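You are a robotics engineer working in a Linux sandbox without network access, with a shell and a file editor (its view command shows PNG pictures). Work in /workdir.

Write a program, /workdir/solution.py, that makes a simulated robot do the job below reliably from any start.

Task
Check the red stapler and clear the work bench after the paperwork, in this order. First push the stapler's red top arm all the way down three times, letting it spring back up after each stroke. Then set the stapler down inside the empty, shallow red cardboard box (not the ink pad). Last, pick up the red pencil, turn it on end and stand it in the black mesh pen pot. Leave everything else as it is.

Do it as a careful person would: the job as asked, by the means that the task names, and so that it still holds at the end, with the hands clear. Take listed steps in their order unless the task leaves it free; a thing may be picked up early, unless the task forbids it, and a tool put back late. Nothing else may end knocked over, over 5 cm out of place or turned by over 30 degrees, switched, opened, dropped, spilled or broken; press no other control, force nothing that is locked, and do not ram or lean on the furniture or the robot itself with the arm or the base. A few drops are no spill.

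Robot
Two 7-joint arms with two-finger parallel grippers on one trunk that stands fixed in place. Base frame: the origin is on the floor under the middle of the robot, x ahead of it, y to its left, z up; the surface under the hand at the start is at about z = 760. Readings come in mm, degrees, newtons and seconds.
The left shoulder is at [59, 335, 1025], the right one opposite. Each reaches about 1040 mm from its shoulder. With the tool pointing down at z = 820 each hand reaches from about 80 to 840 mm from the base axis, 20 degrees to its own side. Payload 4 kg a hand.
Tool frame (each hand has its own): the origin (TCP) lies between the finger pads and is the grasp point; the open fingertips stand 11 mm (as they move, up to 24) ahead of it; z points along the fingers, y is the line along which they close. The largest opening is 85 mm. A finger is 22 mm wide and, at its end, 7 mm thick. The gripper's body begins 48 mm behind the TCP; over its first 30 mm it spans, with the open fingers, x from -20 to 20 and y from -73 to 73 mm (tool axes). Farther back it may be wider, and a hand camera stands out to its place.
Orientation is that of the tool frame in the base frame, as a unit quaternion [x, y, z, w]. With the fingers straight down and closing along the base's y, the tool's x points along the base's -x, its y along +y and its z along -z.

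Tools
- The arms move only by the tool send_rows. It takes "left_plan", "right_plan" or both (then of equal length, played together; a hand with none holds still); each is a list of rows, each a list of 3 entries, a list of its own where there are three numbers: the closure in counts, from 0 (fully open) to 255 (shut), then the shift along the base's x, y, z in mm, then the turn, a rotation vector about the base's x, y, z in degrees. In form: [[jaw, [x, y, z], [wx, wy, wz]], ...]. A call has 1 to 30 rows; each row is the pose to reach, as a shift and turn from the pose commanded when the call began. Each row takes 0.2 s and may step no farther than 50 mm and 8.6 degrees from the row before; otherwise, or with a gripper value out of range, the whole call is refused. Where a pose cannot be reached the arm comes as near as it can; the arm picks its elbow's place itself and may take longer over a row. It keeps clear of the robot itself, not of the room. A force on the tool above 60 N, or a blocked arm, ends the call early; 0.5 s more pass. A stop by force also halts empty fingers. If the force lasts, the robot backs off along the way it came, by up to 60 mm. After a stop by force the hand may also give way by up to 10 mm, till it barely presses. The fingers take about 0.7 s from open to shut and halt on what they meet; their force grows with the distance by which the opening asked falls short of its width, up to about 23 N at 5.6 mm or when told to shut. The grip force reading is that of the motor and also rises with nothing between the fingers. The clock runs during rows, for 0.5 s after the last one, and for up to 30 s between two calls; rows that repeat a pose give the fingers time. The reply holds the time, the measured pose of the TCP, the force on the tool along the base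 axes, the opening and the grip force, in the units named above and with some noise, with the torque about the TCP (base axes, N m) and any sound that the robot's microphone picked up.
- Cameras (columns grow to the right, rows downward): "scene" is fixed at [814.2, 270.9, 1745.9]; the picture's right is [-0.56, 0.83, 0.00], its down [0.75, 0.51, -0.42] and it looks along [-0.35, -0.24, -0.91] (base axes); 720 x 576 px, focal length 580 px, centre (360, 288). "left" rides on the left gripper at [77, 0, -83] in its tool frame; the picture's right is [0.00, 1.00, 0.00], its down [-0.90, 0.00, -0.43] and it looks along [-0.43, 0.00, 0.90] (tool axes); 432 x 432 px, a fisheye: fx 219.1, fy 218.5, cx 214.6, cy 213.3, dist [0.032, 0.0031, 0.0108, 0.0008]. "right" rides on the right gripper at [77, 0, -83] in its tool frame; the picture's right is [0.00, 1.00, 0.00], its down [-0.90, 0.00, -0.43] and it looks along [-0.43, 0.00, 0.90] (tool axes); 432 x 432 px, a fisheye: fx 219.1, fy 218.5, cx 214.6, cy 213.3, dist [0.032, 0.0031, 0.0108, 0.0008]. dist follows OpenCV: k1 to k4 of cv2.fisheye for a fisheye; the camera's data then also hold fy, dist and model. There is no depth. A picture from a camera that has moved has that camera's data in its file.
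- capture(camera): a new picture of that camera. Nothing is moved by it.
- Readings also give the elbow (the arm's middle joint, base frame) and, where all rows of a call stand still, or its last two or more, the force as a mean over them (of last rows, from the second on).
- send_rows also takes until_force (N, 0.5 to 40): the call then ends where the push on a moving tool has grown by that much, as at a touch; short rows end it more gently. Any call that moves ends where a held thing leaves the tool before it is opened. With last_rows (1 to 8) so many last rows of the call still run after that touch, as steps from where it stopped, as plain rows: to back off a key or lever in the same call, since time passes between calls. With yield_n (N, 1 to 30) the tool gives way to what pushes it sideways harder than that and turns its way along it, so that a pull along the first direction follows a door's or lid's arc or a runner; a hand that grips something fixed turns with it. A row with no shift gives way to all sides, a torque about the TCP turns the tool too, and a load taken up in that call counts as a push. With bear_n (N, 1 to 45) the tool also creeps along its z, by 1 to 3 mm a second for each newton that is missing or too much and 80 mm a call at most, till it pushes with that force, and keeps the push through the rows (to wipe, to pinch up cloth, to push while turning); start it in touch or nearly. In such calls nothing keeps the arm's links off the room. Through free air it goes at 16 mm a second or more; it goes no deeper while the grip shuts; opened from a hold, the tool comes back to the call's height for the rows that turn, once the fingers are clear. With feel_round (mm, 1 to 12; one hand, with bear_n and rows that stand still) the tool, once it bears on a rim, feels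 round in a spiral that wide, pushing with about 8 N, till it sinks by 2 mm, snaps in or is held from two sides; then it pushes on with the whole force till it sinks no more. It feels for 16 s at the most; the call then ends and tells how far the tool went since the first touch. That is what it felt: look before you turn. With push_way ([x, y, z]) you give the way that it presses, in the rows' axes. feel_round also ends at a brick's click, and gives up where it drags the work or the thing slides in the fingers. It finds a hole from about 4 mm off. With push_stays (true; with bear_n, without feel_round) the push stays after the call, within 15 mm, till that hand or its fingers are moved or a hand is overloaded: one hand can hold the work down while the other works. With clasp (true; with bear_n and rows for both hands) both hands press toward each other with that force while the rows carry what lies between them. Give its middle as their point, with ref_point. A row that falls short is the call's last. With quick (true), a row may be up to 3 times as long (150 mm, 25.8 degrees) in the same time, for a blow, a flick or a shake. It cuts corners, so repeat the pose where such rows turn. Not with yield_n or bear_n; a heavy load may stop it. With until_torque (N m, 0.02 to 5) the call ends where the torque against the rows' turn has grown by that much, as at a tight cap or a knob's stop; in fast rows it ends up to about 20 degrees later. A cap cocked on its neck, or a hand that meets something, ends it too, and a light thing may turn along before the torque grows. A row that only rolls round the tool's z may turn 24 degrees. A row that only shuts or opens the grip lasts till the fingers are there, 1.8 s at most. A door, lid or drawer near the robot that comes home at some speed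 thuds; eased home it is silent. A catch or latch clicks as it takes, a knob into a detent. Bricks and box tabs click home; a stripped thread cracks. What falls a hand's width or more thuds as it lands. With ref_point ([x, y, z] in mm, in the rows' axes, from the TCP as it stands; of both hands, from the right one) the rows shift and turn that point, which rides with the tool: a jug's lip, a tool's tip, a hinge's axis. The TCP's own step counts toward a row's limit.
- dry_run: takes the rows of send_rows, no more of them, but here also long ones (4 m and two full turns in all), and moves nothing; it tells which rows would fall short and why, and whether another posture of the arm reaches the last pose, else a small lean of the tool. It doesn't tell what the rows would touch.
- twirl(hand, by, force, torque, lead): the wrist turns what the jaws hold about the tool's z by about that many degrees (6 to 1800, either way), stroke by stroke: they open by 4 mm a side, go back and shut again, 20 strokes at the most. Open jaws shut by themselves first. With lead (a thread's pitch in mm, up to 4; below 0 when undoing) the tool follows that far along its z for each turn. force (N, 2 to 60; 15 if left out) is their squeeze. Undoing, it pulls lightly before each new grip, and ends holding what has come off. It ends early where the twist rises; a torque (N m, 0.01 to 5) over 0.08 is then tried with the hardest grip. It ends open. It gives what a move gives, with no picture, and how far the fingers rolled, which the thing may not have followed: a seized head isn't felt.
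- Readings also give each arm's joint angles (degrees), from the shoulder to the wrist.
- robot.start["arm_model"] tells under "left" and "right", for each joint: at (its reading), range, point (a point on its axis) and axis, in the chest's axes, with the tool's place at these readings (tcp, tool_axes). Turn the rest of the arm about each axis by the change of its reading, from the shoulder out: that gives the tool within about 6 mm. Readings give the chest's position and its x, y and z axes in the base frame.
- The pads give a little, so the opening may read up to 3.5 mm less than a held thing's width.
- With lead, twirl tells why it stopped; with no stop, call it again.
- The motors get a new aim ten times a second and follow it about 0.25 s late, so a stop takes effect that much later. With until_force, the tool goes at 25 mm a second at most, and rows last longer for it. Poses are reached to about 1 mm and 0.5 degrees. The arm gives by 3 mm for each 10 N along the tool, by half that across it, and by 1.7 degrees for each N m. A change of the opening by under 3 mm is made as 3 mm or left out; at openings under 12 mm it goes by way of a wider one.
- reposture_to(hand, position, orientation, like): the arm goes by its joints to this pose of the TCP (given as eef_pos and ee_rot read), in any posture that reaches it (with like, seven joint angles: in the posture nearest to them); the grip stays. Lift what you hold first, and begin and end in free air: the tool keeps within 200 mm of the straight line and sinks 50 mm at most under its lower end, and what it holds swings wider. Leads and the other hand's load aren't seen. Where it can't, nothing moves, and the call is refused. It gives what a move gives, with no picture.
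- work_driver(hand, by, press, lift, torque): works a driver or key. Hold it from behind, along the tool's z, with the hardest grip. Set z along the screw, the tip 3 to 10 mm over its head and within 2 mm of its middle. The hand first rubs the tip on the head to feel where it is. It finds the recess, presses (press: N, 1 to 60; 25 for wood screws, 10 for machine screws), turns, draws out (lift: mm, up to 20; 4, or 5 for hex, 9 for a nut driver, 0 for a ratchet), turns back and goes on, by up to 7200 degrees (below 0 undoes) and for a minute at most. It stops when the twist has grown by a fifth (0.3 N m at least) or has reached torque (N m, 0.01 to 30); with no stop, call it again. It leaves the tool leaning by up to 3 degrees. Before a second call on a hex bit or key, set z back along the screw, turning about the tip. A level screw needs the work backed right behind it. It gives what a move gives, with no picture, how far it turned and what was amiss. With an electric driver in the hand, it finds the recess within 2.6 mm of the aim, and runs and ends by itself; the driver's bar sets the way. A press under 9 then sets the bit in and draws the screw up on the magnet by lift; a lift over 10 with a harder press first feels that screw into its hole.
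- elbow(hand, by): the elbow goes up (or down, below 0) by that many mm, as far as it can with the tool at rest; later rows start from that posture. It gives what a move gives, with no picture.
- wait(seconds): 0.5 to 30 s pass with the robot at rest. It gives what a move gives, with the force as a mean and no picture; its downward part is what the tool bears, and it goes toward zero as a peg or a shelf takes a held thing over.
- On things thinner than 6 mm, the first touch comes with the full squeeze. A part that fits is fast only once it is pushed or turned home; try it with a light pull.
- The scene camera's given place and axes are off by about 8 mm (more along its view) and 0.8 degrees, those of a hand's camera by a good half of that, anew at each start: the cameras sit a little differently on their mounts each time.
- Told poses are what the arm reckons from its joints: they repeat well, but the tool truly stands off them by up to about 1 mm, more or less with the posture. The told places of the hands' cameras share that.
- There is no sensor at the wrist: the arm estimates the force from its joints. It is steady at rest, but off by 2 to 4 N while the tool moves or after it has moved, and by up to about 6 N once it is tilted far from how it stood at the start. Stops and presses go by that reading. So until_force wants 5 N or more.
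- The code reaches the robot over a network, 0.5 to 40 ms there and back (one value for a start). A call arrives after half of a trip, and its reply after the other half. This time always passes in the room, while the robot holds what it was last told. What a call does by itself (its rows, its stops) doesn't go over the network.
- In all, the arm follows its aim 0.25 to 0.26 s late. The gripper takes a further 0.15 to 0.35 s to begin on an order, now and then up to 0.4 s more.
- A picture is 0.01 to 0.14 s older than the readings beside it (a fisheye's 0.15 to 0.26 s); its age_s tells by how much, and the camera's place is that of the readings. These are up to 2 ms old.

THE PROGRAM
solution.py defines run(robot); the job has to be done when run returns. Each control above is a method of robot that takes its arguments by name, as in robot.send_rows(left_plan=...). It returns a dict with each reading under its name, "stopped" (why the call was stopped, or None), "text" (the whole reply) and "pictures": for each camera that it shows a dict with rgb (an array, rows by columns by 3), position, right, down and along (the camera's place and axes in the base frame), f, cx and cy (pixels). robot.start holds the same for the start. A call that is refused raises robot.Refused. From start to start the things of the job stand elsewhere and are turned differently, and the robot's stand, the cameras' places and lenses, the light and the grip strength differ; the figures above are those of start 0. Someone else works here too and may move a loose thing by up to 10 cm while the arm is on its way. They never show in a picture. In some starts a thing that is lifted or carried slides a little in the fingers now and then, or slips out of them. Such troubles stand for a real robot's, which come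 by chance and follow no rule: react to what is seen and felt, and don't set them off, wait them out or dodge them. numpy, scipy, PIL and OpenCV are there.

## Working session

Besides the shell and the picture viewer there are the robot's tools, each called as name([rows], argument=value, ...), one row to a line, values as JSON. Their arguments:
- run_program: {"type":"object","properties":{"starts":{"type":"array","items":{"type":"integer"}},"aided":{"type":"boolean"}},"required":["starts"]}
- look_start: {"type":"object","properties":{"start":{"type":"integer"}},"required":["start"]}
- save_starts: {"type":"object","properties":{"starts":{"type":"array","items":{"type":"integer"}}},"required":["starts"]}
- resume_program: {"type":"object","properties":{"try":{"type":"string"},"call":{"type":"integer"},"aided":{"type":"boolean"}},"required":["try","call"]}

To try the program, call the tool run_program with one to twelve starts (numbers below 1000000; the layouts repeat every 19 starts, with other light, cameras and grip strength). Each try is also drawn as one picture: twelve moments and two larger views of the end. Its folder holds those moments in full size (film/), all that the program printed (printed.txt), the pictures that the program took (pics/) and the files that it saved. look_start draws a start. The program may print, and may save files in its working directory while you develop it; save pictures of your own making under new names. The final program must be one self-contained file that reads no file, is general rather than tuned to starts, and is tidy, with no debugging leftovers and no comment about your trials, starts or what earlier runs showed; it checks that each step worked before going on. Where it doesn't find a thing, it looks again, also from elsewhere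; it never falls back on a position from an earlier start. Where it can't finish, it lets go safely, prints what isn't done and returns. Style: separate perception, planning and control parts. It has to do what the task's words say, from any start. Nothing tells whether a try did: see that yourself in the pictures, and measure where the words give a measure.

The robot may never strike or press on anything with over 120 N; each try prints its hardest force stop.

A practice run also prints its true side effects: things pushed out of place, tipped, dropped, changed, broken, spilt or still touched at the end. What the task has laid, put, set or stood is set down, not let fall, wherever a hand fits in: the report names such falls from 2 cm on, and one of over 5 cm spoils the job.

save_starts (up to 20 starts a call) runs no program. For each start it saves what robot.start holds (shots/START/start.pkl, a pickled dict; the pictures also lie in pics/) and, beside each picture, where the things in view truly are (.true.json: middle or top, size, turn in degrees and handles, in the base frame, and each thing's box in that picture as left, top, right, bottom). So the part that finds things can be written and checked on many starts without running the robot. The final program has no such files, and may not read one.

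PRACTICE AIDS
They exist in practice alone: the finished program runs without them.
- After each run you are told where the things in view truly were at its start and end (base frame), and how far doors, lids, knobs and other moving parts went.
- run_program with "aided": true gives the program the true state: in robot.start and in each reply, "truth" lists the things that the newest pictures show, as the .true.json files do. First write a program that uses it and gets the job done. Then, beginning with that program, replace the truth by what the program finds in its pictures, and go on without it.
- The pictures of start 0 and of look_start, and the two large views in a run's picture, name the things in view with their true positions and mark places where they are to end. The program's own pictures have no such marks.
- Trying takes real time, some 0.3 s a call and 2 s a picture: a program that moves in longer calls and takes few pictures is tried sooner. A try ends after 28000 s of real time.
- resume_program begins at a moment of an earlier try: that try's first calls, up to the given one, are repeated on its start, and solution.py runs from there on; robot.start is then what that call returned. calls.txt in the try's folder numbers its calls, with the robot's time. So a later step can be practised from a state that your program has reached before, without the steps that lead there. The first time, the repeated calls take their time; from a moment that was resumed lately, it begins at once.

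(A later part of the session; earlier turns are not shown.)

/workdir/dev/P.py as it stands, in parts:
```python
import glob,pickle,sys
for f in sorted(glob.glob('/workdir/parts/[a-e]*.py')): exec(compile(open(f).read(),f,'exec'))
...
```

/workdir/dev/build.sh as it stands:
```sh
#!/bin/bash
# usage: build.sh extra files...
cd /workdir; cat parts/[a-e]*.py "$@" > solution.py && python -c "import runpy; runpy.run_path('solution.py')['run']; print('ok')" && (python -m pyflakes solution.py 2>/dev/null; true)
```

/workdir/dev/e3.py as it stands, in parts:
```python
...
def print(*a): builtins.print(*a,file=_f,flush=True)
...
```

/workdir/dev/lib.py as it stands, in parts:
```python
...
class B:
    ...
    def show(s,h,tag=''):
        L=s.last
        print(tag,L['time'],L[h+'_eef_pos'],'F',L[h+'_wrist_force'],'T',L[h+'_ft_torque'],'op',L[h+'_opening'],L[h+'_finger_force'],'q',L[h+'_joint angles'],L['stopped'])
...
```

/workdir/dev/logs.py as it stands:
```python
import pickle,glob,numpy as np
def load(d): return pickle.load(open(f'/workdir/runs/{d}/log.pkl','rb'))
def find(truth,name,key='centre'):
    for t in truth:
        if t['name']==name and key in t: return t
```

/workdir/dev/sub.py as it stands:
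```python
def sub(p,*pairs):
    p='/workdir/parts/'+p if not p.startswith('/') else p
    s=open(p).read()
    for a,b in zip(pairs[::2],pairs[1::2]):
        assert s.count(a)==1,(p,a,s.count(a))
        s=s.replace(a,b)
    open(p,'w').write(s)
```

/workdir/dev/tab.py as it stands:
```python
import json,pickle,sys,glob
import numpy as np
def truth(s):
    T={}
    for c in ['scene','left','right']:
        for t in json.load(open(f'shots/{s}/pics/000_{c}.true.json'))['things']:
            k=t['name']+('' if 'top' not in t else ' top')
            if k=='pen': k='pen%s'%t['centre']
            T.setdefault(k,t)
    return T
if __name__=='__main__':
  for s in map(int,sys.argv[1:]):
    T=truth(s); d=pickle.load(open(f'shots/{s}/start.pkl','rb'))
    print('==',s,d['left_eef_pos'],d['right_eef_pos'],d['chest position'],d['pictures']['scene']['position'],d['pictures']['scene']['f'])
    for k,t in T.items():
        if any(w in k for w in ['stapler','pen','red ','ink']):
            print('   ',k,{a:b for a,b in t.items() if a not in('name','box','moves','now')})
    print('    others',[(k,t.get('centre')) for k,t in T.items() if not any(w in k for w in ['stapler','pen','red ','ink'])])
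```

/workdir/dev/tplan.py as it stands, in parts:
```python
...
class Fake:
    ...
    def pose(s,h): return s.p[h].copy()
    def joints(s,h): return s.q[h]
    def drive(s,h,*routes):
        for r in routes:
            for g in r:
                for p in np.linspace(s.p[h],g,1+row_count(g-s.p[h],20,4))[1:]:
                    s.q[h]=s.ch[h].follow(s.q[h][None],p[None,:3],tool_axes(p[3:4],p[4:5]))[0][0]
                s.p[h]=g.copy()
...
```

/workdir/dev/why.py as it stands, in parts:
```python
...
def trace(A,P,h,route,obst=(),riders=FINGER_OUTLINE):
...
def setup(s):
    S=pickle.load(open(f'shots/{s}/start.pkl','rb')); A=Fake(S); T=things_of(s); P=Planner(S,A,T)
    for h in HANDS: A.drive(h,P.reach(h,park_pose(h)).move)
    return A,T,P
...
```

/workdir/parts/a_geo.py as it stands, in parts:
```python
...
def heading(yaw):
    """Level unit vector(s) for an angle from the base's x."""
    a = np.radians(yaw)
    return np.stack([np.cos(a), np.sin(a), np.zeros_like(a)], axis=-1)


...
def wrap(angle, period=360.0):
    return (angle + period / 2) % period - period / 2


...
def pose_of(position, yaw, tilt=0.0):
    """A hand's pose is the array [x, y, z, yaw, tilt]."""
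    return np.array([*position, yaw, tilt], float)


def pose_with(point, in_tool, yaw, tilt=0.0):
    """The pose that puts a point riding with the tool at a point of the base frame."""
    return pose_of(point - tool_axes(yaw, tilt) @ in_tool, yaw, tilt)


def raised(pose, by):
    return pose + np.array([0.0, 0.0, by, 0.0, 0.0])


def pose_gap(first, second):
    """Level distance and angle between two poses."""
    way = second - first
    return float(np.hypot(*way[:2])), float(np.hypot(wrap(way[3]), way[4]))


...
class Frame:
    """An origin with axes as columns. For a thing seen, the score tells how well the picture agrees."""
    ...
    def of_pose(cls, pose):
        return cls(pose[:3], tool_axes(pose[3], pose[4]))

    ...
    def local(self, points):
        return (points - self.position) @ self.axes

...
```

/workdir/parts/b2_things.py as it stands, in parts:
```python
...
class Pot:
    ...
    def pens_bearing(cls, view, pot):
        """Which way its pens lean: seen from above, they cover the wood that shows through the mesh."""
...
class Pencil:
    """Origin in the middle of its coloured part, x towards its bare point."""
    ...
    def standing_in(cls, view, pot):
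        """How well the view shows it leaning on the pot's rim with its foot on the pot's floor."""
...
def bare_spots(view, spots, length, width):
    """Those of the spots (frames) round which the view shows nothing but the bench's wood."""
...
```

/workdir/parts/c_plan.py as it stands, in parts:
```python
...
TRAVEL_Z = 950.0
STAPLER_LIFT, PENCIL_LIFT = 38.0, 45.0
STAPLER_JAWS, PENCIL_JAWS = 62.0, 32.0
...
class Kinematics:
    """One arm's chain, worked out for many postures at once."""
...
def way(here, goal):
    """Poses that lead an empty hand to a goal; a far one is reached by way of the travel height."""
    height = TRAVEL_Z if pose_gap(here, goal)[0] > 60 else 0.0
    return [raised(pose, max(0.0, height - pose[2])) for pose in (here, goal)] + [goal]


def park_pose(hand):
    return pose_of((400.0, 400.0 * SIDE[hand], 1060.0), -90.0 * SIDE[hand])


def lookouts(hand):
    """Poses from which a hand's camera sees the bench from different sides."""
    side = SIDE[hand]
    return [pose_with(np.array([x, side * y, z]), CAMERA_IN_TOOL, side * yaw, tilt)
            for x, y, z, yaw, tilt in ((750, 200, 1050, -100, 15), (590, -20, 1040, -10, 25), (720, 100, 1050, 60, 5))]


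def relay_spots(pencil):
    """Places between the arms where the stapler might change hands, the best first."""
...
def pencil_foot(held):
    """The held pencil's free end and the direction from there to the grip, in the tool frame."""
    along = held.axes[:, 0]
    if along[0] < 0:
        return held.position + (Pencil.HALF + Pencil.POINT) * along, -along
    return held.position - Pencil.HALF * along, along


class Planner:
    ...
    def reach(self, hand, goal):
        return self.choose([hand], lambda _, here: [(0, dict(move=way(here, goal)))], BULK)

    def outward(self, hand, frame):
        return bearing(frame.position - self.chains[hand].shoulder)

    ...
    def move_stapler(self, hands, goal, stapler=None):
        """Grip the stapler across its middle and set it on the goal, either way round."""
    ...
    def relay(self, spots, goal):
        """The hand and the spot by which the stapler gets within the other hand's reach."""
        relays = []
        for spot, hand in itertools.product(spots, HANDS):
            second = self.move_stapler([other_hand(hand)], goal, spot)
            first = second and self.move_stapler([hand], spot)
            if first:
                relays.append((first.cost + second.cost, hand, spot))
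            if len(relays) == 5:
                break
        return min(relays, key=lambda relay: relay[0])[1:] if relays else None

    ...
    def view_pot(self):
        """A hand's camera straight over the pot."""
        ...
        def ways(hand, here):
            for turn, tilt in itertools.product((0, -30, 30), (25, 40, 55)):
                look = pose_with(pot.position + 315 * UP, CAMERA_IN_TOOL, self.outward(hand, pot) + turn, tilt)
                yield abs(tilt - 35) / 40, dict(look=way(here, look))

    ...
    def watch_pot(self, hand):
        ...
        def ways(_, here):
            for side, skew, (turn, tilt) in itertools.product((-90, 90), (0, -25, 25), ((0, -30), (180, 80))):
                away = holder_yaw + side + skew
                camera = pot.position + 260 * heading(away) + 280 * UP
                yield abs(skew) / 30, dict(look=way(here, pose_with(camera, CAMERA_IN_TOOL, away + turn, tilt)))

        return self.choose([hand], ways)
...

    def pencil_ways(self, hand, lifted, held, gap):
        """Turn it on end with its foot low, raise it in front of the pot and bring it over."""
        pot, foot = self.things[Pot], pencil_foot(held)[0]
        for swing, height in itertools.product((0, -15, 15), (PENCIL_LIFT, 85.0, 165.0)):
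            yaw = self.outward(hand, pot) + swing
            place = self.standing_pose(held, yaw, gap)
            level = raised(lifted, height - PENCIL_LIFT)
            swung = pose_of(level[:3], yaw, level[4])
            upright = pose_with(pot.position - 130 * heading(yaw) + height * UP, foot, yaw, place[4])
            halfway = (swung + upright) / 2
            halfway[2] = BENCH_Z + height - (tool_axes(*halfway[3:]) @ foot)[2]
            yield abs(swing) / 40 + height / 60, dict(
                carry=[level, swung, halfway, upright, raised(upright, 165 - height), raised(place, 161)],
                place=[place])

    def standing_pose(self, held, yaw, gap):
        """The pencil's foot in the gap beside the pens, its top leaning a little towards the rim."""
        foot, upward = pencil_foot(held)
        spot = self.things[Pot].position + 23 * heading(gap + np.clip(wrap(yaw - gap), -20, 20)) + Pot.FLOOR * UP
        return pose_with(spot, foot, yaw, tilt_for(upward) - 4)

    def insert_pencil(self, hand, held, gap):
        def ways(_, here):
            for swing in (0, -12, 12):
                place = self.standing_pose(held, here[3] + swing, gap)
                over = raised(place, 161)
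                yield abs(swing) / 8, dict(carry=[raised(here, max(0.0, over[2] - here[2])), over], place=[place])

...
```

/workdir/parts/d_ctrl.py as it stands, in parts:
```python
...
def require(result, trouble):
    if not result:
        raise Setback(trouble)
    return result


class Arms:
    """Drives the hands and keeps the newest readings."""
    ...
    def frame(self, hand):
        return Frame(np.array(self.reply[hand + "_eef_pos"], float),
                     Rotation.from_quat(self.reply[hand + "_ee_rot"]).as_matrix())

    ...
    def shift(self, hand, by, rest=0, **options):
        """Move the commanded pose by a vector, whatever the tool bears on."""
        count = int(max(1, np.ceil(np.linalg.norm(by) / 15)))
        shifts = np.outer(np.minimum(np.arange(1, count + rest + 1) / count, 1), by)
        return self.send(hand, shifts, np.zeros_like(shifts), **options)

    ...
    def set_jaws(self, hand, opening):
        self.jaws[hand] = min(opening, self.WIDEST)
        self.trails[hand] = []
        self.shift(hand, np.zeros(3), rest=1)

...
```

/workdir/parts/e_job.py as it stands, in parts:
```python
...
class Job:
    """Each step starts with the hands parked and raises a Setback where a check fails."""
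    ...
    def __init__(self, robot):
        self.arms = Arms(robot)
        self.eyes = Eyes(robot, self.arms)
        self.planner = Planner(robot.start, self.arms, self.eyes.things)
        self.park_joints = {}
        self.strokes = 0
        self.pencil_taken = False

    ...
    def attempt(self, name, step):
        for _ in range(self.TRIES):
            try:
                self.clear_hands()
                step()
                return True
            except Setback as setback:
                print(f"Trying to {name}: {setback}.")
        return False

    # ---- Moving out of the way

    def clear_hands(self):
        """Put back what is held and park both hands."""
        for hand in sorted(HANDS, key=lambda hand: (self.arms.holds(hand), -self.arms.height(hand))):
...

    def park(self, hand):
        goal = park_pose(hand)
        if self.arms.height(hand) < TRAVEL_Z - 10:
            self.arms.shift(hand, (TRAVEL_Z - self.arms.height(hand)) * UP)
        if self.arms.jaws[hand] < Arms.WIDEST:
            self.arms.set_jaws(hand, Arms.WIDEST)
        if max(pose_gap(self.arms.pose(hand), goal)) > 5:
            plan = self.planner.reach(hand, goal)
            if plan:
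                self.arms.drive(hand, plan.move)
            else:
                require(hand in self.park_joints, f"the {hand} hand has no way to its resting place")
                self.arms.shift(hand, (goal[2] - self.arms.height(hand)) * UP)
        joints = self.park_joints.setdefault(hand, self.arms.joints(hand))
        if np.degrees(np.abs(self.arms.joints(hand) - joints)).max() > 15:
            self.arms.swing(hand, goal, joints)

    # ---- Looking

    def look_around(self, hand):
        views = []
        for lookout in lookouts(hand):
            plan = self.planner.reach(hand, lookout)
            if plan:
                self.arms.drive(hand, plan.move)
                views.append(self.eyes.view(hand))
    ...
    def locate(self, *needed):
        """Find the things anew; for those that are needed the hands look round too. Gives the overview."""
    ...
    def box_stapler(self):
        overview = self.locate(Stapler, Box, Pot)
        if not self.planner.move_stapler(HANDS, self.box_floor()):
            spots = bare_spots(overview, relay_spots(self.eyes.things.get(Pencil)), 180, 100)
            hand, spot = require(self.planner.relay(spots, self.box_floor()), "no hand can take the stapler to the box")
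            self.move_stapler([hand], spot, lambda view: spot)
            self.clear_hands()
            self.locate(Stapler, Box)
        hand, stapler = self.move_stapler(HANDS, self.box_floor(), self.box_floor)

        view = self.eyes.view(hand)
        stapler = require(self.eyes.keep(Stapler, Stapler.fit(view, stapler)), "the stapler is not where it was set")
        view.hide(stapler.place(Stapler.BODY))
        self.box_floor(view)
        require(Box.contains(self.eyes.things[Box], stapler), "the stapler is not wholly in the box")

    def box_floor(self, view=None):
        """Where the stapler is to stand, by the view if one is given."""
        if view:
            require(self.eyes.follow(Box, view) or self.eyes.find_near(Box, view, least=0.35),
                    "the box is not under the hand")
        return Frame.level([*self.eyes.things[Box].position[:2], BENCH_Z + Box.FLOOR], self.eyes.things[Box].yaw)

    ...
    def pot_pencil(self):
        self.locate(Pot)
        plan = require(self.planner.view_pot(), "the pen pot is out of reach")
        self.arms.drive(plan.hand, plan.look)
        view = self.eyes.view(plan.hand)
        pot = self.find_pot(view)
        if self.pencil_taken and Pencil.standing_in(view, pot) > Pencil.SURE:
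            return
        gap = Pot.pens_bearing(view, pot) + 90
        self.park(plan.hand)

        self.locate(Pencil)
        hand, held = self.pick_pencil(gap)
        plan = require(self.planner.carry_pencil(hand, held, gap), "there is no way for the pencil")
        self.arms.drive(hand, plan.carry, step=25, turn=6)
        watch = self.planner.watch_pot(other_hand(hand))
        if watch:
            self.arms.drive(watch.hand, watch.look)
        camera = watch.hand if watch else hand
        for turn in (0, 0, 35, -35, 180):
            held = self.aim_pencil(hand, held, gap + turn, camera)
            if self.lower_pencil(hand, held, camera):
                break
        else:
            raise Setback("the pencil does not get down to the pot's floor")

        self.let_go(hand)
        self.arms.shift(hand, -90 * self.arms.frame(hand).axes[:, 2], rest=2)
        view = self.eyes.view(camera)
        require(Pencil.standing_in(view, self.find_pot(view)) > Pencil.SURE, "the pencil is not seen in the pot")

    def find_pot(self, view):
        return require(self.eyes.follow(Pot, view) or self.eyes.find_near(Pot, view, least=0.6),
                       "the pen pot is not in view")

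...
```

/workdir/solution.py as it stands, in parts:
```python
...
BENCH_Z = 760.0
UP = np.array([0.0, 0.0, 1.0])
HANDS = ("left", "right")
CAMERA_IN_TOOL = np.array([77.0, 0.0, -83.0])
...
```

View /workdir/dev/m.png

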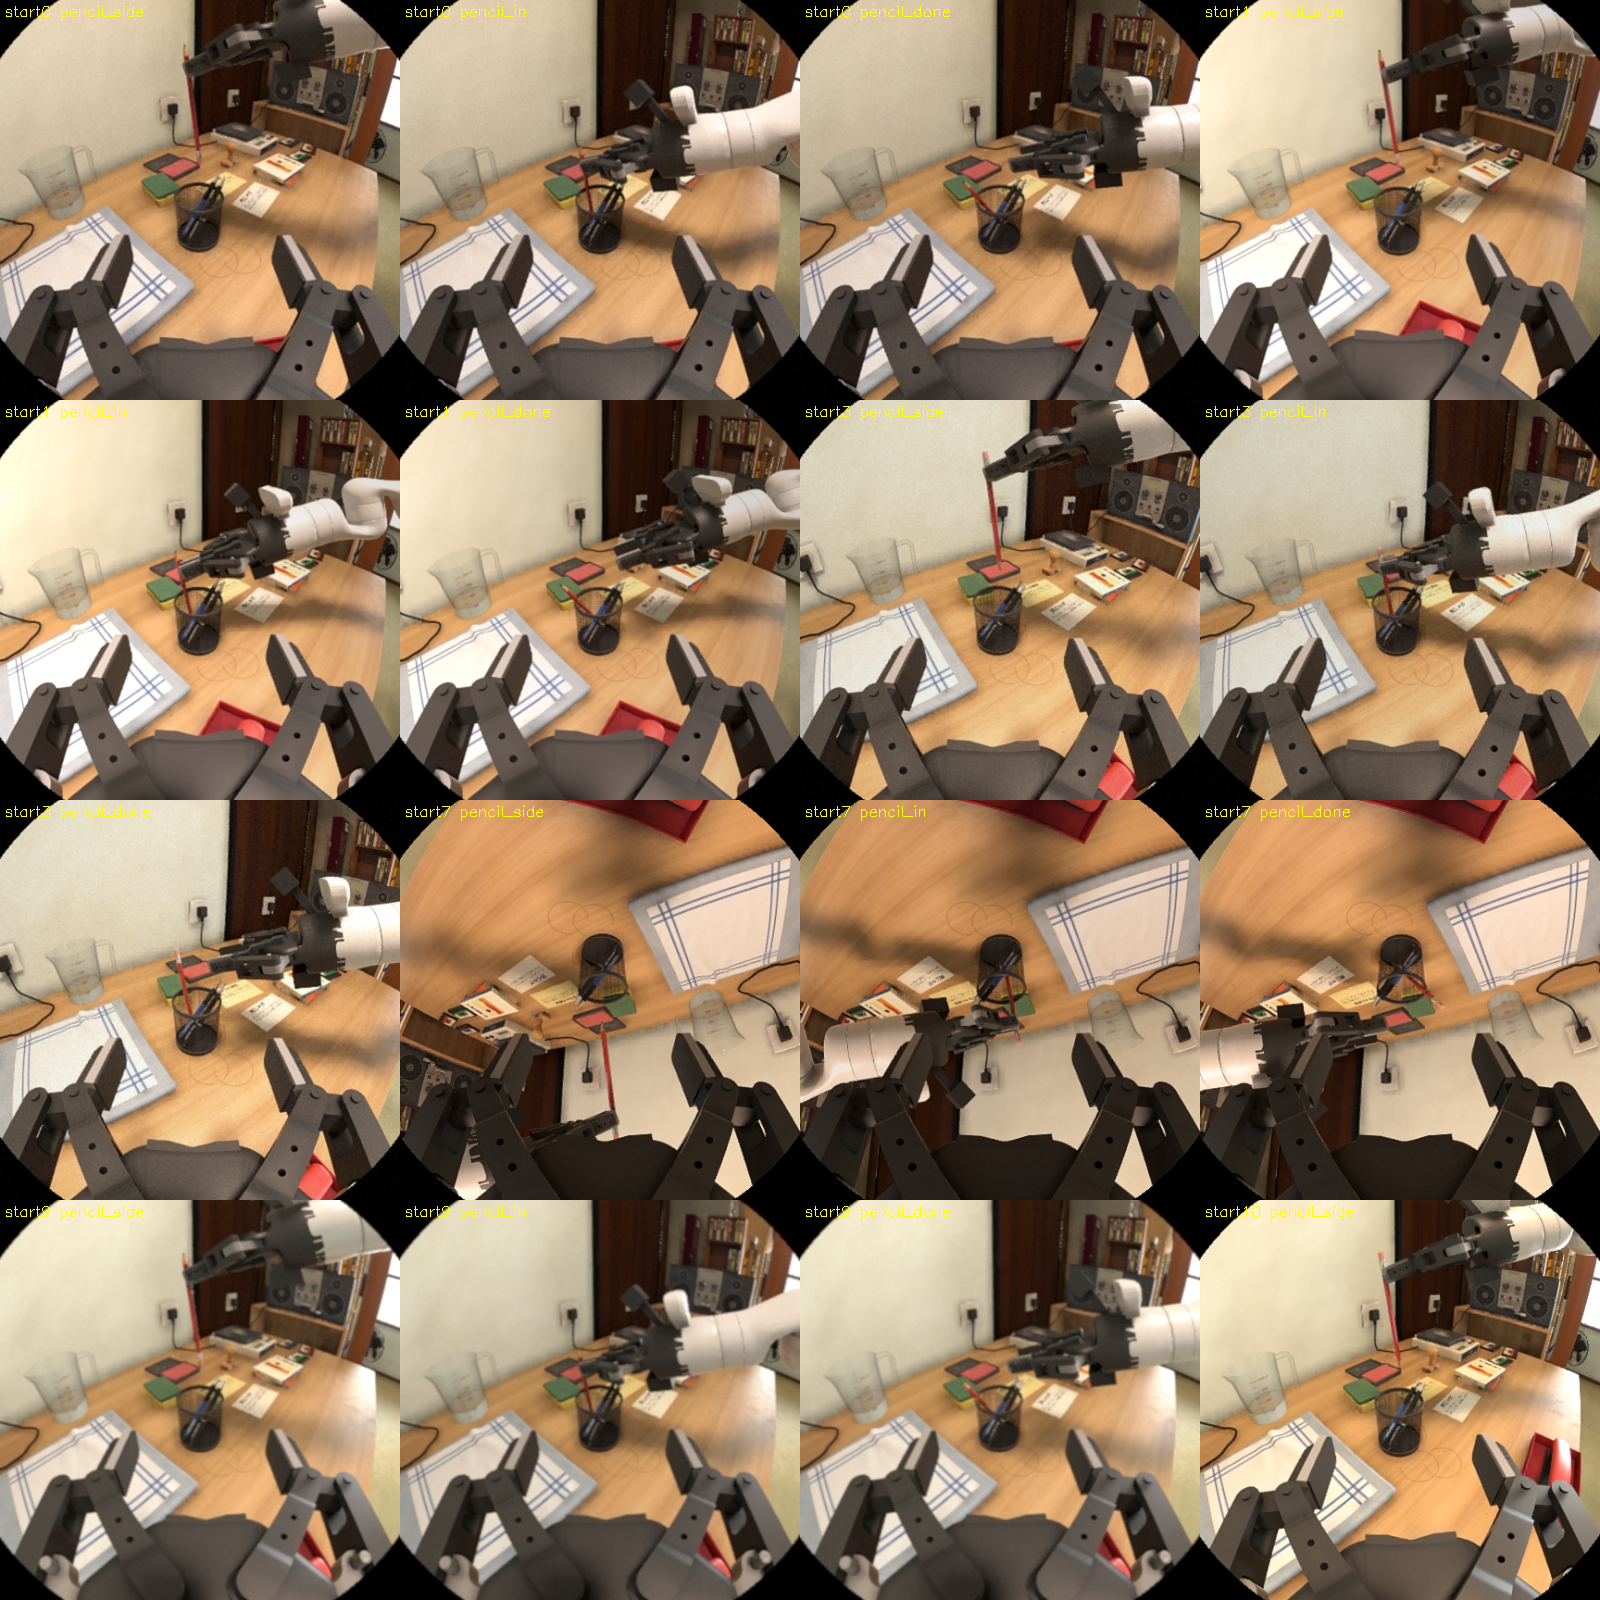

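```bash
cd /workdir/dev && python - <<'E'
from sub import sub
s=open('/workdir/parts/c_plan.py').read()
a=s.index('    def pencil_ways'); b=s.index('    def standing_pose')
sub('c_plan.py',s[a:b],'''    def pencil_ways(self, hand, lifted, held, gap):
        """Turn it on end with its foot low, raise it in front of the pot and bring it over."""
        def with_foot_at(pose, height):
            return raised(pose, BENCH_Z + height - Frame.of_pose(pose).place(foot)[2])

        pot, foot = self.things[Pot], pencil_foot(held)[0]
        shoulder = self.chains[hand].shoulder
        drawn_in = shoulder + (lifted[:3] - shoulder) * min(1.0, 620 / np.hypot(*(lifted[:3] - shoulder)[:2]))
        for swing, height in itertools.product((0, -15, 15), (PENCIL_LIFT, 85.0, 165.0)):
            yaw = self.outward(hand, pot) + swing
            place = self.standing_pose(held, yaw, gap)
            swung = pose_of(drawn_in, yaw, 10.0)
            upright = pose_with(pot.position - 130 * heading(yaw), foot, yaw, place[4])
            low = [with_foot_at(pose, height) for pose in (lifted, swung, (swung + upright) / 2, upright)]
            yield abs(swing) / 40 + height / 60, dict(
                carry=low + [with_foot_at(upright, OVER_POT), with_foot_at(place, OVER_POT)], place=[place])

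''',
'''STAPLER_LIFT, PENCIL_LIFT = 38.0, 45.0''','''STAPLER_LIFT, PENCIL_LIFT, OVER_POT = 38.0, 45.0, 165.0''',
'(PENCIL_LIFT, 85.0, 165.0)','(PENCIL_LIFT, 85.0, OVER_POT)',
'over = raised(place, 161)','over = raised(place, OVER_POT - Pot.FLOOR)',
'((750, 200, 1050, -100, 15), (590, -20, 1040, -10, 25), (720, 100, 1050, 60, 5))','((690, 210, 1050, -90, 15), (590, -20, 1045, -10, 25), (680, 130, 1050, 60, 8))',
'pot.position + 315 * UP','pot.position + 345 * UP',
'''            for side, skew, (turn, tilt) in itertools.product((-90, 90), (0, -25, 25), ((0, -30), (180, 80))):
                away = holder_yaw + side + skew
                camera = pot.position + 260 * heading(away) + 280 * UP
                yield abs(skew) / 30, dict(look=way(here, pose_with(camera, CAMERA_IN_TOOL, away + turn, tilt)))
''','''            stances = ((270, 180, 80, 0.0), (310, 0, -30, 0.5))    # facing the pot, or looking back at it
            for side, skew, (distance, turn, tilt, cost) in itertools.product((-90, 90), (0, -20, 20, -35, 35), stances):
                away = holder_yaw + side + skew
                look = pose_with(pot.position + distance * heading(away) + 280 * UP, CAMERA_IN_TOOL, away + turn, tilt)
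                yield cost + abs(skew) / 30, dict(look=way(here, look))
''')
E
OMP_NUM_THREADS=1 python tplan.py
```

```text
0 3s swing29 swing27 press:r0.5t0 mv:r3.6t25 c:r2.0 noparkroute swing104 top:l0.4 pen:r3.0P c:r1.9h40 w:l2.7t-30 ins:r0.6 noparkroute swing123
1 5s swing23 swing30 press:r0.5t0 mv:r0.8t0 c:r0.2 mv:l0.6t0 c:l0.1 top:l0.5 pen:r5.2E c:r2.5h40 w:l3.4t-30 ins:r2.0 noparkroute swing107
2 3s swing23 swing28 press:r0.5t0 mv:r1.9t15 c:r0.9 swing32 top:l0.4 pen:r2.9E c:r1.9h40 w:l2.9t-30 ins:r0.5 noparkroute swing105
3 3s swing23 swing29 press:l0.6t0 mv:l0.8t0 c:l0.2 top:l0.5 pen:r2.2P c:r1.8h40 w:l3.4t-30 ins:r2.0 swing57
4 3s swing30 swing25 press:r0.3t0 mv:l1.6t15 c:l0.4 top:l0.4 swing15 pen:r3.5E c:r2.4h40 w:l2.3t-30 ins:r0.2 swing86
5 2s nolookout nolookout swing23 press:r1.9t20 mv:r4.5t25 c:r2.6 noparkroute swing84 top:l2.2 pen:r3.0E c:r2.1h40 w:l2.9t-30 ins:r2.0 swing87
6 3s swing31 swing26 press:l0.4t0 mv:l0.6t0 c:l0.2 top:l0.4 pen:r2.1P c:r1.7h40 w:l2.2t-30 ins:r1.8 swing74
7 3s swing26 swing22 press:l0.4t0 mv:l0.8t0 c:l0.4 top:l0.4 pen:r2.8P c:r2.3h40 w:l3.3t-30 ins:r2.4 swing82
8 3s swing27 swing30 press:r0.4t0 mv:l1.7t15 c:l0.4 swing20 top:l0.4 pen:r3.4P c:r2.2h40 w:l2.8t-30 ins:r0.6 noparkroute swing107
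9 3s swing26 swing27 press:r0.5t0 mv:r2.1t25 c:r0.6 swing23 top:l0.4 pen:r4.1E c:r2.3h40 w:l2.8t-30 ins:r0.6 noparkroute swing107
10 2s swing24 swing32 press:r0.6t0 mv:r0.8t0 c:r0.1 top:l0.6 pen:r2.6P c:r2.0h40 w:l1.1t80 ins:r0.3 noparkroute swing107
11 4s swing30 swing29 press:r0.6t0 mv:r0.8t0 c:r0.2 mv:l0.8t0 c:l0.3 top:l0.6 pen:r7.4P c:r2.2h40 w:l3.2t-30 ins:r0.7 noparkroute swing132
12 3s swing23 swing31 press:r0.3t0 mv:r0.6t0 c:r0.3 top:l0.4 pen:r2.6P c:r2.0h40 w:l0.8t80 ins:r0.2 noparkroute swing112
13 3s swing24 swing16 press:r0.4t0 mv:r1.5t15 c:r0.5 swing18 top:l0.4 pen:l3.3E c:l3.0h80 w:r1.0t80 ins:l0.5 noparkroute swing106
14 5s swing26 swing31 press:r1.3t0 mv:r1.3t0 c:r0.4 mv:l0.7t0 c:l0.2 top:l0.5 pen:r3.3E c:r2.0h40 w:l3.3t-30 ins:r2.0 noparkroute swing102
15 5s swing25 swing29 press:r0.4t0 mv:r0.6t0 c:r0.1 mv:l0.7t0 c:l0.2 top:l0.4 pen:r2.4P c:r1.7h40 w:l2.4t-30 ins:r0.2 noparkroute swing126
16 3s swing24 swing25 press:l1.4t0 mv:l0.6t0 c:l0.2 top:l0.4 pen:r3.2E c:r2.0h40 w:l2.8t-30 ins:r0.6 swing73
17 3s swing26 swing30 press:r0.4t0 mv:r1.9t15 c:r0.8 swing21 top:l0.4 pen:r2.2P c:r2.0h40 w:l2.1t-30 ins:r1.5 swing43
18 3s swing25 swing30 press:r1.5t20 mv:r2.2t15 c:r0.9 swing36 top:l0.4 pen:r3.1E c:r1.9h40 w:l2.8t-30 ins:r0.6 noparkroute swing111
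```

```bash
cd /workdir/dev && python - <<'E'
from why import *
for s in range(19):
    S=pickle.load(open(f'shots/{s}/start.pkl','rb')); print(s,S['chest position'],Kinematics(S,'left').shoulder, S['left_eef_pos'],S['left_joint angles'])
A,T,P=setup(5)
for h in HANDS:
  for l in lookouts(h): trace(A,P,h,way(A.pose(h),l)); print()
E
```

```text
Traceback (most recent call last):
  File "<stdin>", line 1, in <module>
  File "/workdir/dev/why.py", line 1, in <module>
    from tplan import *
  File "/workdir/dev/tplan.py", line 3, in <module>
    from tab import truth
ModuleNotFoundError: No module named 'tab'
```

```bash
cd /workdir/dev && PYTHONPATH=/workdir/dev python - <<'E'
from why import *
for s in range(19):
    S=pickle.load(open(f'shots/{s}/start.pkl','rb')); print(s,S['chest position'],Kinematics(S,'left').shoulder, S['left_eef_pos'],S['left_joint angles'])
A,T,P=setup(5)
for h in HANDS:
  for l in lookouts(h): trace(A,P,h,way(A.pose(h),l)); print()
E
```

```text
Traceback (most recent call last):
  File "<stdin>", line 1, in <module>
  File "/workdir/dev/why.py", line 1, in <module>
    from tplan import *
  File "/workdir/dev/tplan.py", line 1, in <module>
    from P import *
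  File "/workdir/dev/P.py", line 2, in <module>
    for f in sorted(glob.glob('/workdir/parts/[a-e]*.py')): exec(compile(open(f).read(),f,'exec'))
                                                            ~~~~^^^^^^^^^^^^^^^^^^^^^^^^^^^^^^^^^^
  File "/workdir/parts/a_geo.py", line 11, in <module>
    import cv2
ModuleNotFoundError: No module named 'cv2'
```

```bash
cd /workdir/dev && sed -i "s|^import glob,pickle,sys|import glob,pickle,sys; sys.path.insert(0,'/workdir/dev')|" P.py && python - <<'E'
from why import *
for s in range(19):
    S=pickle.load(open(f'shots/{s}/start.pkl','rb')); print(s,S['chest position'],Kinematics(S,'left').shoulder, S['left_eef_pos'],S['left_joint angles'])
A,T,P=setup(5)
for h in HANDS:
  for l in lookouts(h): trace(A,P,h,way(A.pose(h),l)); print()
E
```

```text
0 [0.1, -0.1, 1024.8] [  58.77  335.09 1024.8 ] [506.3, 197.8, 1048.0] [-15.4, 30.9, -54.4, 77.6, 24.8, 83.7, 142.4]
1 [0.0, 0.1, 1024.7] [  60.87  335.39 1024.7 ] [440.0, 132.7, 1057.9] [9.0, 18.5, -25.6, 83.9, 8.0, 79.4, 145.1]
2 [0.3, 0.0, 1024.8] [  60.57  335.39 1024.8 ] [414.6, 198.4, 1101.7] [2.1, 10.2, -22.1, 85.8, 3.8, 84.8, 155.8]
3 [-0.1, -0.1, 1024.8] [  60.3  335.3 1024.8] [428.4, 166.9, 1096.0] [4.5, 14.1, -25.3, 82.4, 6.0, 84.8, 150.2]
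4 [-0.1, 0.1, 1024.8] [  56.87  334.49 1024.8 ] [470.8, 271.7, 1087.7] [-34.9, 27.1, -68.8, 81.0, 25.2, 88.6, 147.8]
5 [0.0, 0.1, 1024.9] [  63.77  326.19 1024.9 ] [468.4, 274.3, 1089.1] [137.1, -42.6, 81.2, 84.2, 42.8, 100.2, 130.4]
6 [-0.2, -0.1, 1024.6] [  56.47  334.09 1024.6 ] [464.0, 283.7, 1012.7] [-39.0, 31.5, -71.6, 93.4, 30.6, 77.5, 143.1]
7 [-0.1, -0.1, 1024.7] [  58.47  335.09 1024.7 ] [477.6, 259.1, 1007.1] [-16.3, 21.8, -36.2, 91.5, 13.2, 71.1, 157.7]
8 [0.1, 0.0, 1024.7] [  59.27  335.29 1024.7 ] [505.9, 198.2, 1023.6] [-9.5, 28.0, -41.5, 81.2, 18.5, 77.6, 147.5]
9 [0.0, -0.1, 1024.7] [  58.97  335.19 1024.7 ] [491.4, 231.3, 1000.2] [-11.6, 24.7, -35.9, 88.9, 14.9, 71.3, 153.4]
10 [-0.0, -0.0, 1024.7] [  61.17  335.29 1024.7 ] [536.4, 83.9, 1010.7] [12.1, 35.8, -29.2, 67.2, 16.7, 81.0, 140.9]
11 [-0.0, -0.2, 1024.9] [  57.57  334.59 1024.9 ] [414.6, 199.0, 1090.8] [-27.6, 19.2, -66.0, 86.9, 17.6, 85.3, 141.3]
12 [-0.0, 0.2, 1024.8] [  61.27  335.39 1024.8 ] [449.4, 97.2, 1030.2] [13.4, 23.0, -25.9, 83.1, 10.2, 76.2, 140.0]
13 [-0.2, 0.0, 1024.7] [  60.57  335.29 1024.7 ] [442.2, 125.9, 1089.8] [7.6, 19.2, -29.8, 77.8, 9.4, 85.5, 143.3]
14 [-0.1, 0.0, 1024.7] [  59.27  335.29 1024.7 ] [501.3, 209.8, 1039.9] [-7.6, 24.8, -35.1, 80.6, 14.3, 79.0, 152.2]
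15 [-0.0, -0.1, 1024.8] [  59.87  335.29 1024.8 ] [427.5, 168.0, 1101.1] [-2.2, 15.1, -34.7, 81.6, 8.5, 85.9, 147.9]
16 [0.1, -0.1, 1024.7] [  59.27  335.19 1024.7 ] [477.8, 259.8, 1032.7] [-9.9, 18.9, -26.6, 88.4, 8.6, 74.7, 162.2]
17 [-0.0, 0.1, 1024.6] [  59.27  335.39 1024.6 ] [499.1, 213.6, 1016.0] [-9.0, 25.6, -36.1, 84.4, 15.3, 75.0, 151.6]
18 [0.1, -0.0, 1024.5] [  59.77  335.39 1024.5 ] [425.5, 174.2, 1102.6] [-3.9, 14.6, -35.6, 82.1, 8.4, 86.0, 148.4]
[ 400.  400. 1060.  -90.    0.] min [ 35. 100. 787. 318.  85.] tr 0 er 0 [101. -25.  88. 100.  25.  82.  73.]
[690. 263. 950. -90.  15.] min [ 18.  51. 732. 201.  67.] tr 11 er 0 [157. -60. 116.  51.  37.  85.  70.]
[690. 263. 950. -90.  15.] min [ 18.  51. 732. 201. 120.] tr 0 er 0 [157. -60. 116.  51.  37.  85.  70.]

[ 400.  400. 1060.  -90.    0.] min [ 35. 100. 787. 318.  85.] tr 0 er 0 [101. -25.  88. 100.  25.  82.  73.]
[556. -14. 950. -10.  25.] min [-26.  90. 408. 195.  85.] tr 14 er 0 [201. -33. 152.  90.  41.  45. -58.]
[556. -14. 937. -10.  25.] min [-26.  90. 408. 182. 346.] tr 2 er 0 [201. -34. 153.  91.  42.  43. -59.]

[ 400.  400. 1060.  -90.    0.] min [ 35. 100. 787. 318.  85.] tr 0 er 0 [101. -25.  88. 100.  25.  82.  73.]
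[648.  74. 957.  60.   8.] min [-22.  46. 493. 212.  85.] tr 10 er 0 [197. -52. 156.  46.  26.  86. -94.]
[648.  74. 957.  60.   8.] min [-22.  46. 493. 212. 277.] tr 0 er 0 [197. -52. 156.  46.  26.  86. -94.]

[ 400. -400. 1060.   90.    0.] min [ 41.  98. 787. 318. 180.] tr 0 er 0 [-11.   6.   1.  98.  -0.  76. 102.]
[ 690. -263.  950.   90.   15.] min [ 36.  49. 732. 201. 180.] tr 9 er 0 [ -3.  50.  -4.  49. -12.  81.  92.]
[ 690. -263.  950.   90.   15.] min [ 36.  49. 732. 201. 228.] tr 0 er 0 [ -3.  50.  -4.  49. -12.  81.  92.]

[ 400. -400. 1060.   90.    0.] min [ 41.  98. 787. 318. 180.] tr 0 er 0 [-11.   6.   1.  98.  -0.  76. 102.]
[556.  14. 950.  10.  25.] min [ 41.  89. 408. 195. 180.] tr 14 er 0 [ 49.  31.  12.  89.  10.  39. -36.]
[556.  14. 937.  10.  25.] min [ 54.  89. 408. 182. 372.] tr 2 er 0 [ 49.  32.  12.  91.  10.  37. -37.]

[ 400. -400. 1060.   90.    0.] min [ 41.  98. 787. 318. 180.] tr 0 er 0 [-11.   6.   1.  98.  -0.  76. 102.]
[648. -74. 957. -60.   8.] min [ 33.  45. 490. 212. 180.] tr 11 er 0 [ 35.  51.  21.  45.  -9.  84. -80.]
[648. -74. 957. -60.   8.] min [ 33.  45. 490. 212. 278.] tr 0 er 0 [ 35.  51.  21.  45.  -9.  84. -80.]
```

```bash
cd /workdir/dev && python - <<'E'
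from sub import sub
s=open('/workdir/parts/e_job.py').read()
a=s.index('    def park(self'); b=s.index('    # ---- Looking')
sub('e_job.py',s[a:b],'''    def park(self, hand):
        goal = park_pose(hand)
        if self.arms.height(hand) < TRAVEL_Z - 15:
            self.arms.shift(hand, (TRAVEL_Z - self.arms.height(hand)) * UP)
        if self.arms.jaws[hand] < Arms.WIDEST:
            self.arms.set_jaws(hand, Arms.WIDEST)
        if max(pose_gap(self.arms.pose(hand), goal)) > 5:
            plan = self.planner.reach(hand, goal)
            self.arms.drive(hand, plan.move if plan else [raised(self.arms.pose(hand), goal[2] - self.arms.height(hand))])
        if np.abs(self.arms.joints(hand) - PARK_JOINTS).max() > np.radians(25):
            self.arms.swing(hand, goal, PARK_JOINTS)

''','''        self.park_joints = {}
''','',
'''        if not self.planner.move_stapler(HANDS, self.box_floor()):
            spots = bare_spots(overview, relay_spots(self.eyes.things.get(Pencil)), 180, 100)
            hand, spot = require(self.planner.relay(spots, self.box_floor()), "no hand can take the stapler to the box")
            self.move_stapler([hand], spot, lambda view: spot)
''','''        spots = bare_spots(overview, relay_spots(self.eyes.things.get(Pencil)), 180, 100)
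        relay = self.planner.relay(spots, self.box_floor())
        if relay:
            hand, spot = relay
            self.move_stapler([hand], spot, lambda view: spot)
''',
'''        self.locate(Pot)
        plan = require(self.planner.view_pot(), "the pen pot is out of reach")
        self.arms.drive(plan.hand, plan.look)
        view = self.eyes.view(plan.hand)
        pot = self.find_pot(view)
        if self.pencil_taken and Pencil.standing_in(view, pot) > Pencil.SURE:
            return
        gap = Pot.pens_bearing(view, pot) + 90
        self.park(plan.hand)

''','''        self.locate(Pot)
        view, pot = self.look_into_pot()
        if self.pencil_taken and Pencil.standing_in(view, pot) > Pencil.SURE:
            return
        gap = Pot.pens_bearing(view, pot) + 90
''',
'''        view = self.eyes.view(camera)
        require(Pencil.standing_in(view, self.find_pot(view)) > Pencil.SURE, "the pencil is not seen in the pot")
''','''        self.clear_hands()
        require(Pencil.standing_in(*self.look_into_pot()) > Pencil.SURE, "the pencil is not seen in the pot")

    def look_into_pot(self):
        """A view from straight above, and the pot in it."""
        plan = require(self.planner.view_pot(), "the pen pot is out of reach")
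        self.arms.drive(plan.hand, plan.look)
        view = self.eyes.view(plan.hand)
        self.park(plan.hand)
        return view, self.find_pot(view)
''')
sub('c_plan.py','''STAPLER_LIFT, PENCIL_LIFT, OVER''','''PARK_JOINTS = np.radians([-10.0, 6.0, 0.0, 98.0, 0.0, 76.0, 100.0])
STAPLER_LIFT, PENCIL_LIFT, OVER''',
'''        """The hand and the spot by which the stapler gets within the other hand's reach."""
        relays = []
''','''        """The hand and the spot by which the stapler gets within the other hand's reach; None where
        one hand can take it all the way with ease."""
        direct = self.move_stapler(HANDS, goal)
        if direct and direct.cost < 3:
            return None
        relays = []
''')
E
cat > wrap.py <<'E'


import builtins, inspect, pickle
np.set_printoptions(suppress=True, precision=1, linewidth=200)
_notes = open('notes.txt', 'w')
def note(*a): builtins.print(*a, file=_notes, flush=True)
def print(*a): builtins.print(*a); note('PRINT', *a)
_NAMES = {Stapler: 'stapler', Box: 'red card box', Pencil: 'pencil', Pot: 'pen pot'}
def _where(): return '/'.join([f.function for f in inspect.stack(0) if isinstance(f.frame.f_locals.get('self'), Job)][::-1][2:])
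class _Proxy:
    def __init__(s, r): s.r = r; s.start = r.start; s.Refused = r.Refused; s.log = []; s.last = r.start; s.truth = []; s.n = 0; s.job = None
    def capture(s, camera):
        r = s.r.capture(camera=camera); s.n += 1; s.truth = r.get('truth', [])
        s.log.append((_where(), camera, r, {k: v for k, v in s.last.items() if k not in ('pictures', 'truth', 'text')}, s.job.eyes.corrections.get(camera), dict((k.NAME, (f.position, f.axes)) for k, f in s.job.eyes.things.items())))
        note('#%d pic %d %s %s' % (s.n, len(s.log) - 1, camera, _where())); return r
    def _done(s, h, r, what):
        s.last = r; s.n += 1
        note('#%d %.1f %s %s %s F%s op %.1f q%s %s %s [%s]' % (s.n, r['time'], h[0], what, np.array(r[h + '_eef_pos']), np.array(r[h + '_wrist_force']), r[h + '_opening'], np.array(r[h + '_joint angles']).round().astype(int), (r['stopped'] or '')[:90], r.get('heard', ''), _where().split('/')[-1])); return r
    def send_rows(s, **k):
        h = 'left' if 'left_plan' in k else 'right'
        return s._done(h, s.r.send_rows(**k), '%d%s' % (len(k[h + '_plan']), 'g' if 'until_force' in k else ''))
    def reposture_to(s, **k): return s._done(k['hand'], s.r.reposture_to(**k), 'swing')
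def _err(K, f):
    if f is None: return 'none'
    n = _NAMES[K]; out = '%s %.2f at %s yaw %.0f' % (n, f.score, f.position, f.yaw)
    for t in _P.truth:
        if t['name'] == n and ('centre' in t or K is Pot):
            c = np.array(t.get('centre') or t['top']); y = t.get('yaw', 0) + (180 if K is Stapler else 90 if K is Box else 0)
            d = f.position - c + (6.5 * heading(y) if K is Pencil else 16 * UP if K is Stapler else 0)
            return out + ' ERR %s' % np.array([d @ heading(y), d @ heading(y + 90), d[2] if K in (Stapler, Pencil) else 0, 0 if K is Pot else wrap(f.yaw - y, 180 if K is Box else 360)]) + (' tilt %s' % t['tilt'] if t.get('tilt') else '')
    return out
def _patch(cls, name, show, classmethod_=False):
    f = getattr(cls, name)
    if classmethod_:
        def g(*a, **k):
            r = f(*a, **k); show(r, *a); return r
        setattr(cls, name, staticmethod(g))
    else:
        def g(self, *a, **k):
            r = f(self, *a, **k); show(r, self, *a); return r
        setattr(cls, name, g)
_patch(Eyes, 'keep', lambda r, s, K, f: note('     keep' if r else '     REJECT', K.NAME if f is None else '', _err(K, f)))
_patch(Eyes, 'unmoved', lambda r, s, K, v, d: note('     unmoved', r, _err(K, K.fit(v, s.things[K])), 'was', s.things[K].position))
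_patch(Eyes, 'calibrate', lambda r, s, c, *a: note('     calibrate', c, r, s.corrections.get(c)))
_patch(Stapler, 'fit_held', lambda r, v, g: note('     held', _err(Stapler, r), 'moved', g.local(r.position), 'pitch %.1f' % np.degrees(np.arcsin(r.axes[2, 0]))), True)
_patch(Pencil, 'standing_in', lambda r, *a: note('     standing_in %.2f' % r), True)
_patch(Pot, 'pens_bearing', lambda r, *a: note('     pens %.0f' % r), True)
_patch(Planner, 'choose', lambda r, *a: None if 'relay' in [f.function for f in inspect.stack(0)] else note('     plan', inspect.stack(0)[2].function, r and '%s %.1f' % (r.hand, r.cost)))
_fit = Pencil.fit
def _pfit(v, g, *a, **k):
    r = _fit(v, g, *a, **k)
    if abs(g.axes[2, 0]) > .5: note('     side', _err(Pencil, r), 'moved', g.local(r.position), 'x', g.axes.T @ r.axes[:, 0] * 57)
    return r
Pencil.fit = staticmethod(_pfit)
def run(robot):
    global _P
    _P = _Proxy(robot); _P.job = Job(_P)
    try: _P.job.run()
    finally: pickle.dump(_P.log, open('log.pkl', 'wb'))
E
cd ..; dev/build.sh dev/wrap.py; wc -l parts/*
```

```text
ok
  170 parts/a_geo.py
  177 parts/b1_view.py
  339 parts/b2_things.py
  339 parts/c_plan.py
  124 parts/d_ctrl.py
  298 parts/e_job.py
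 1447 total
```

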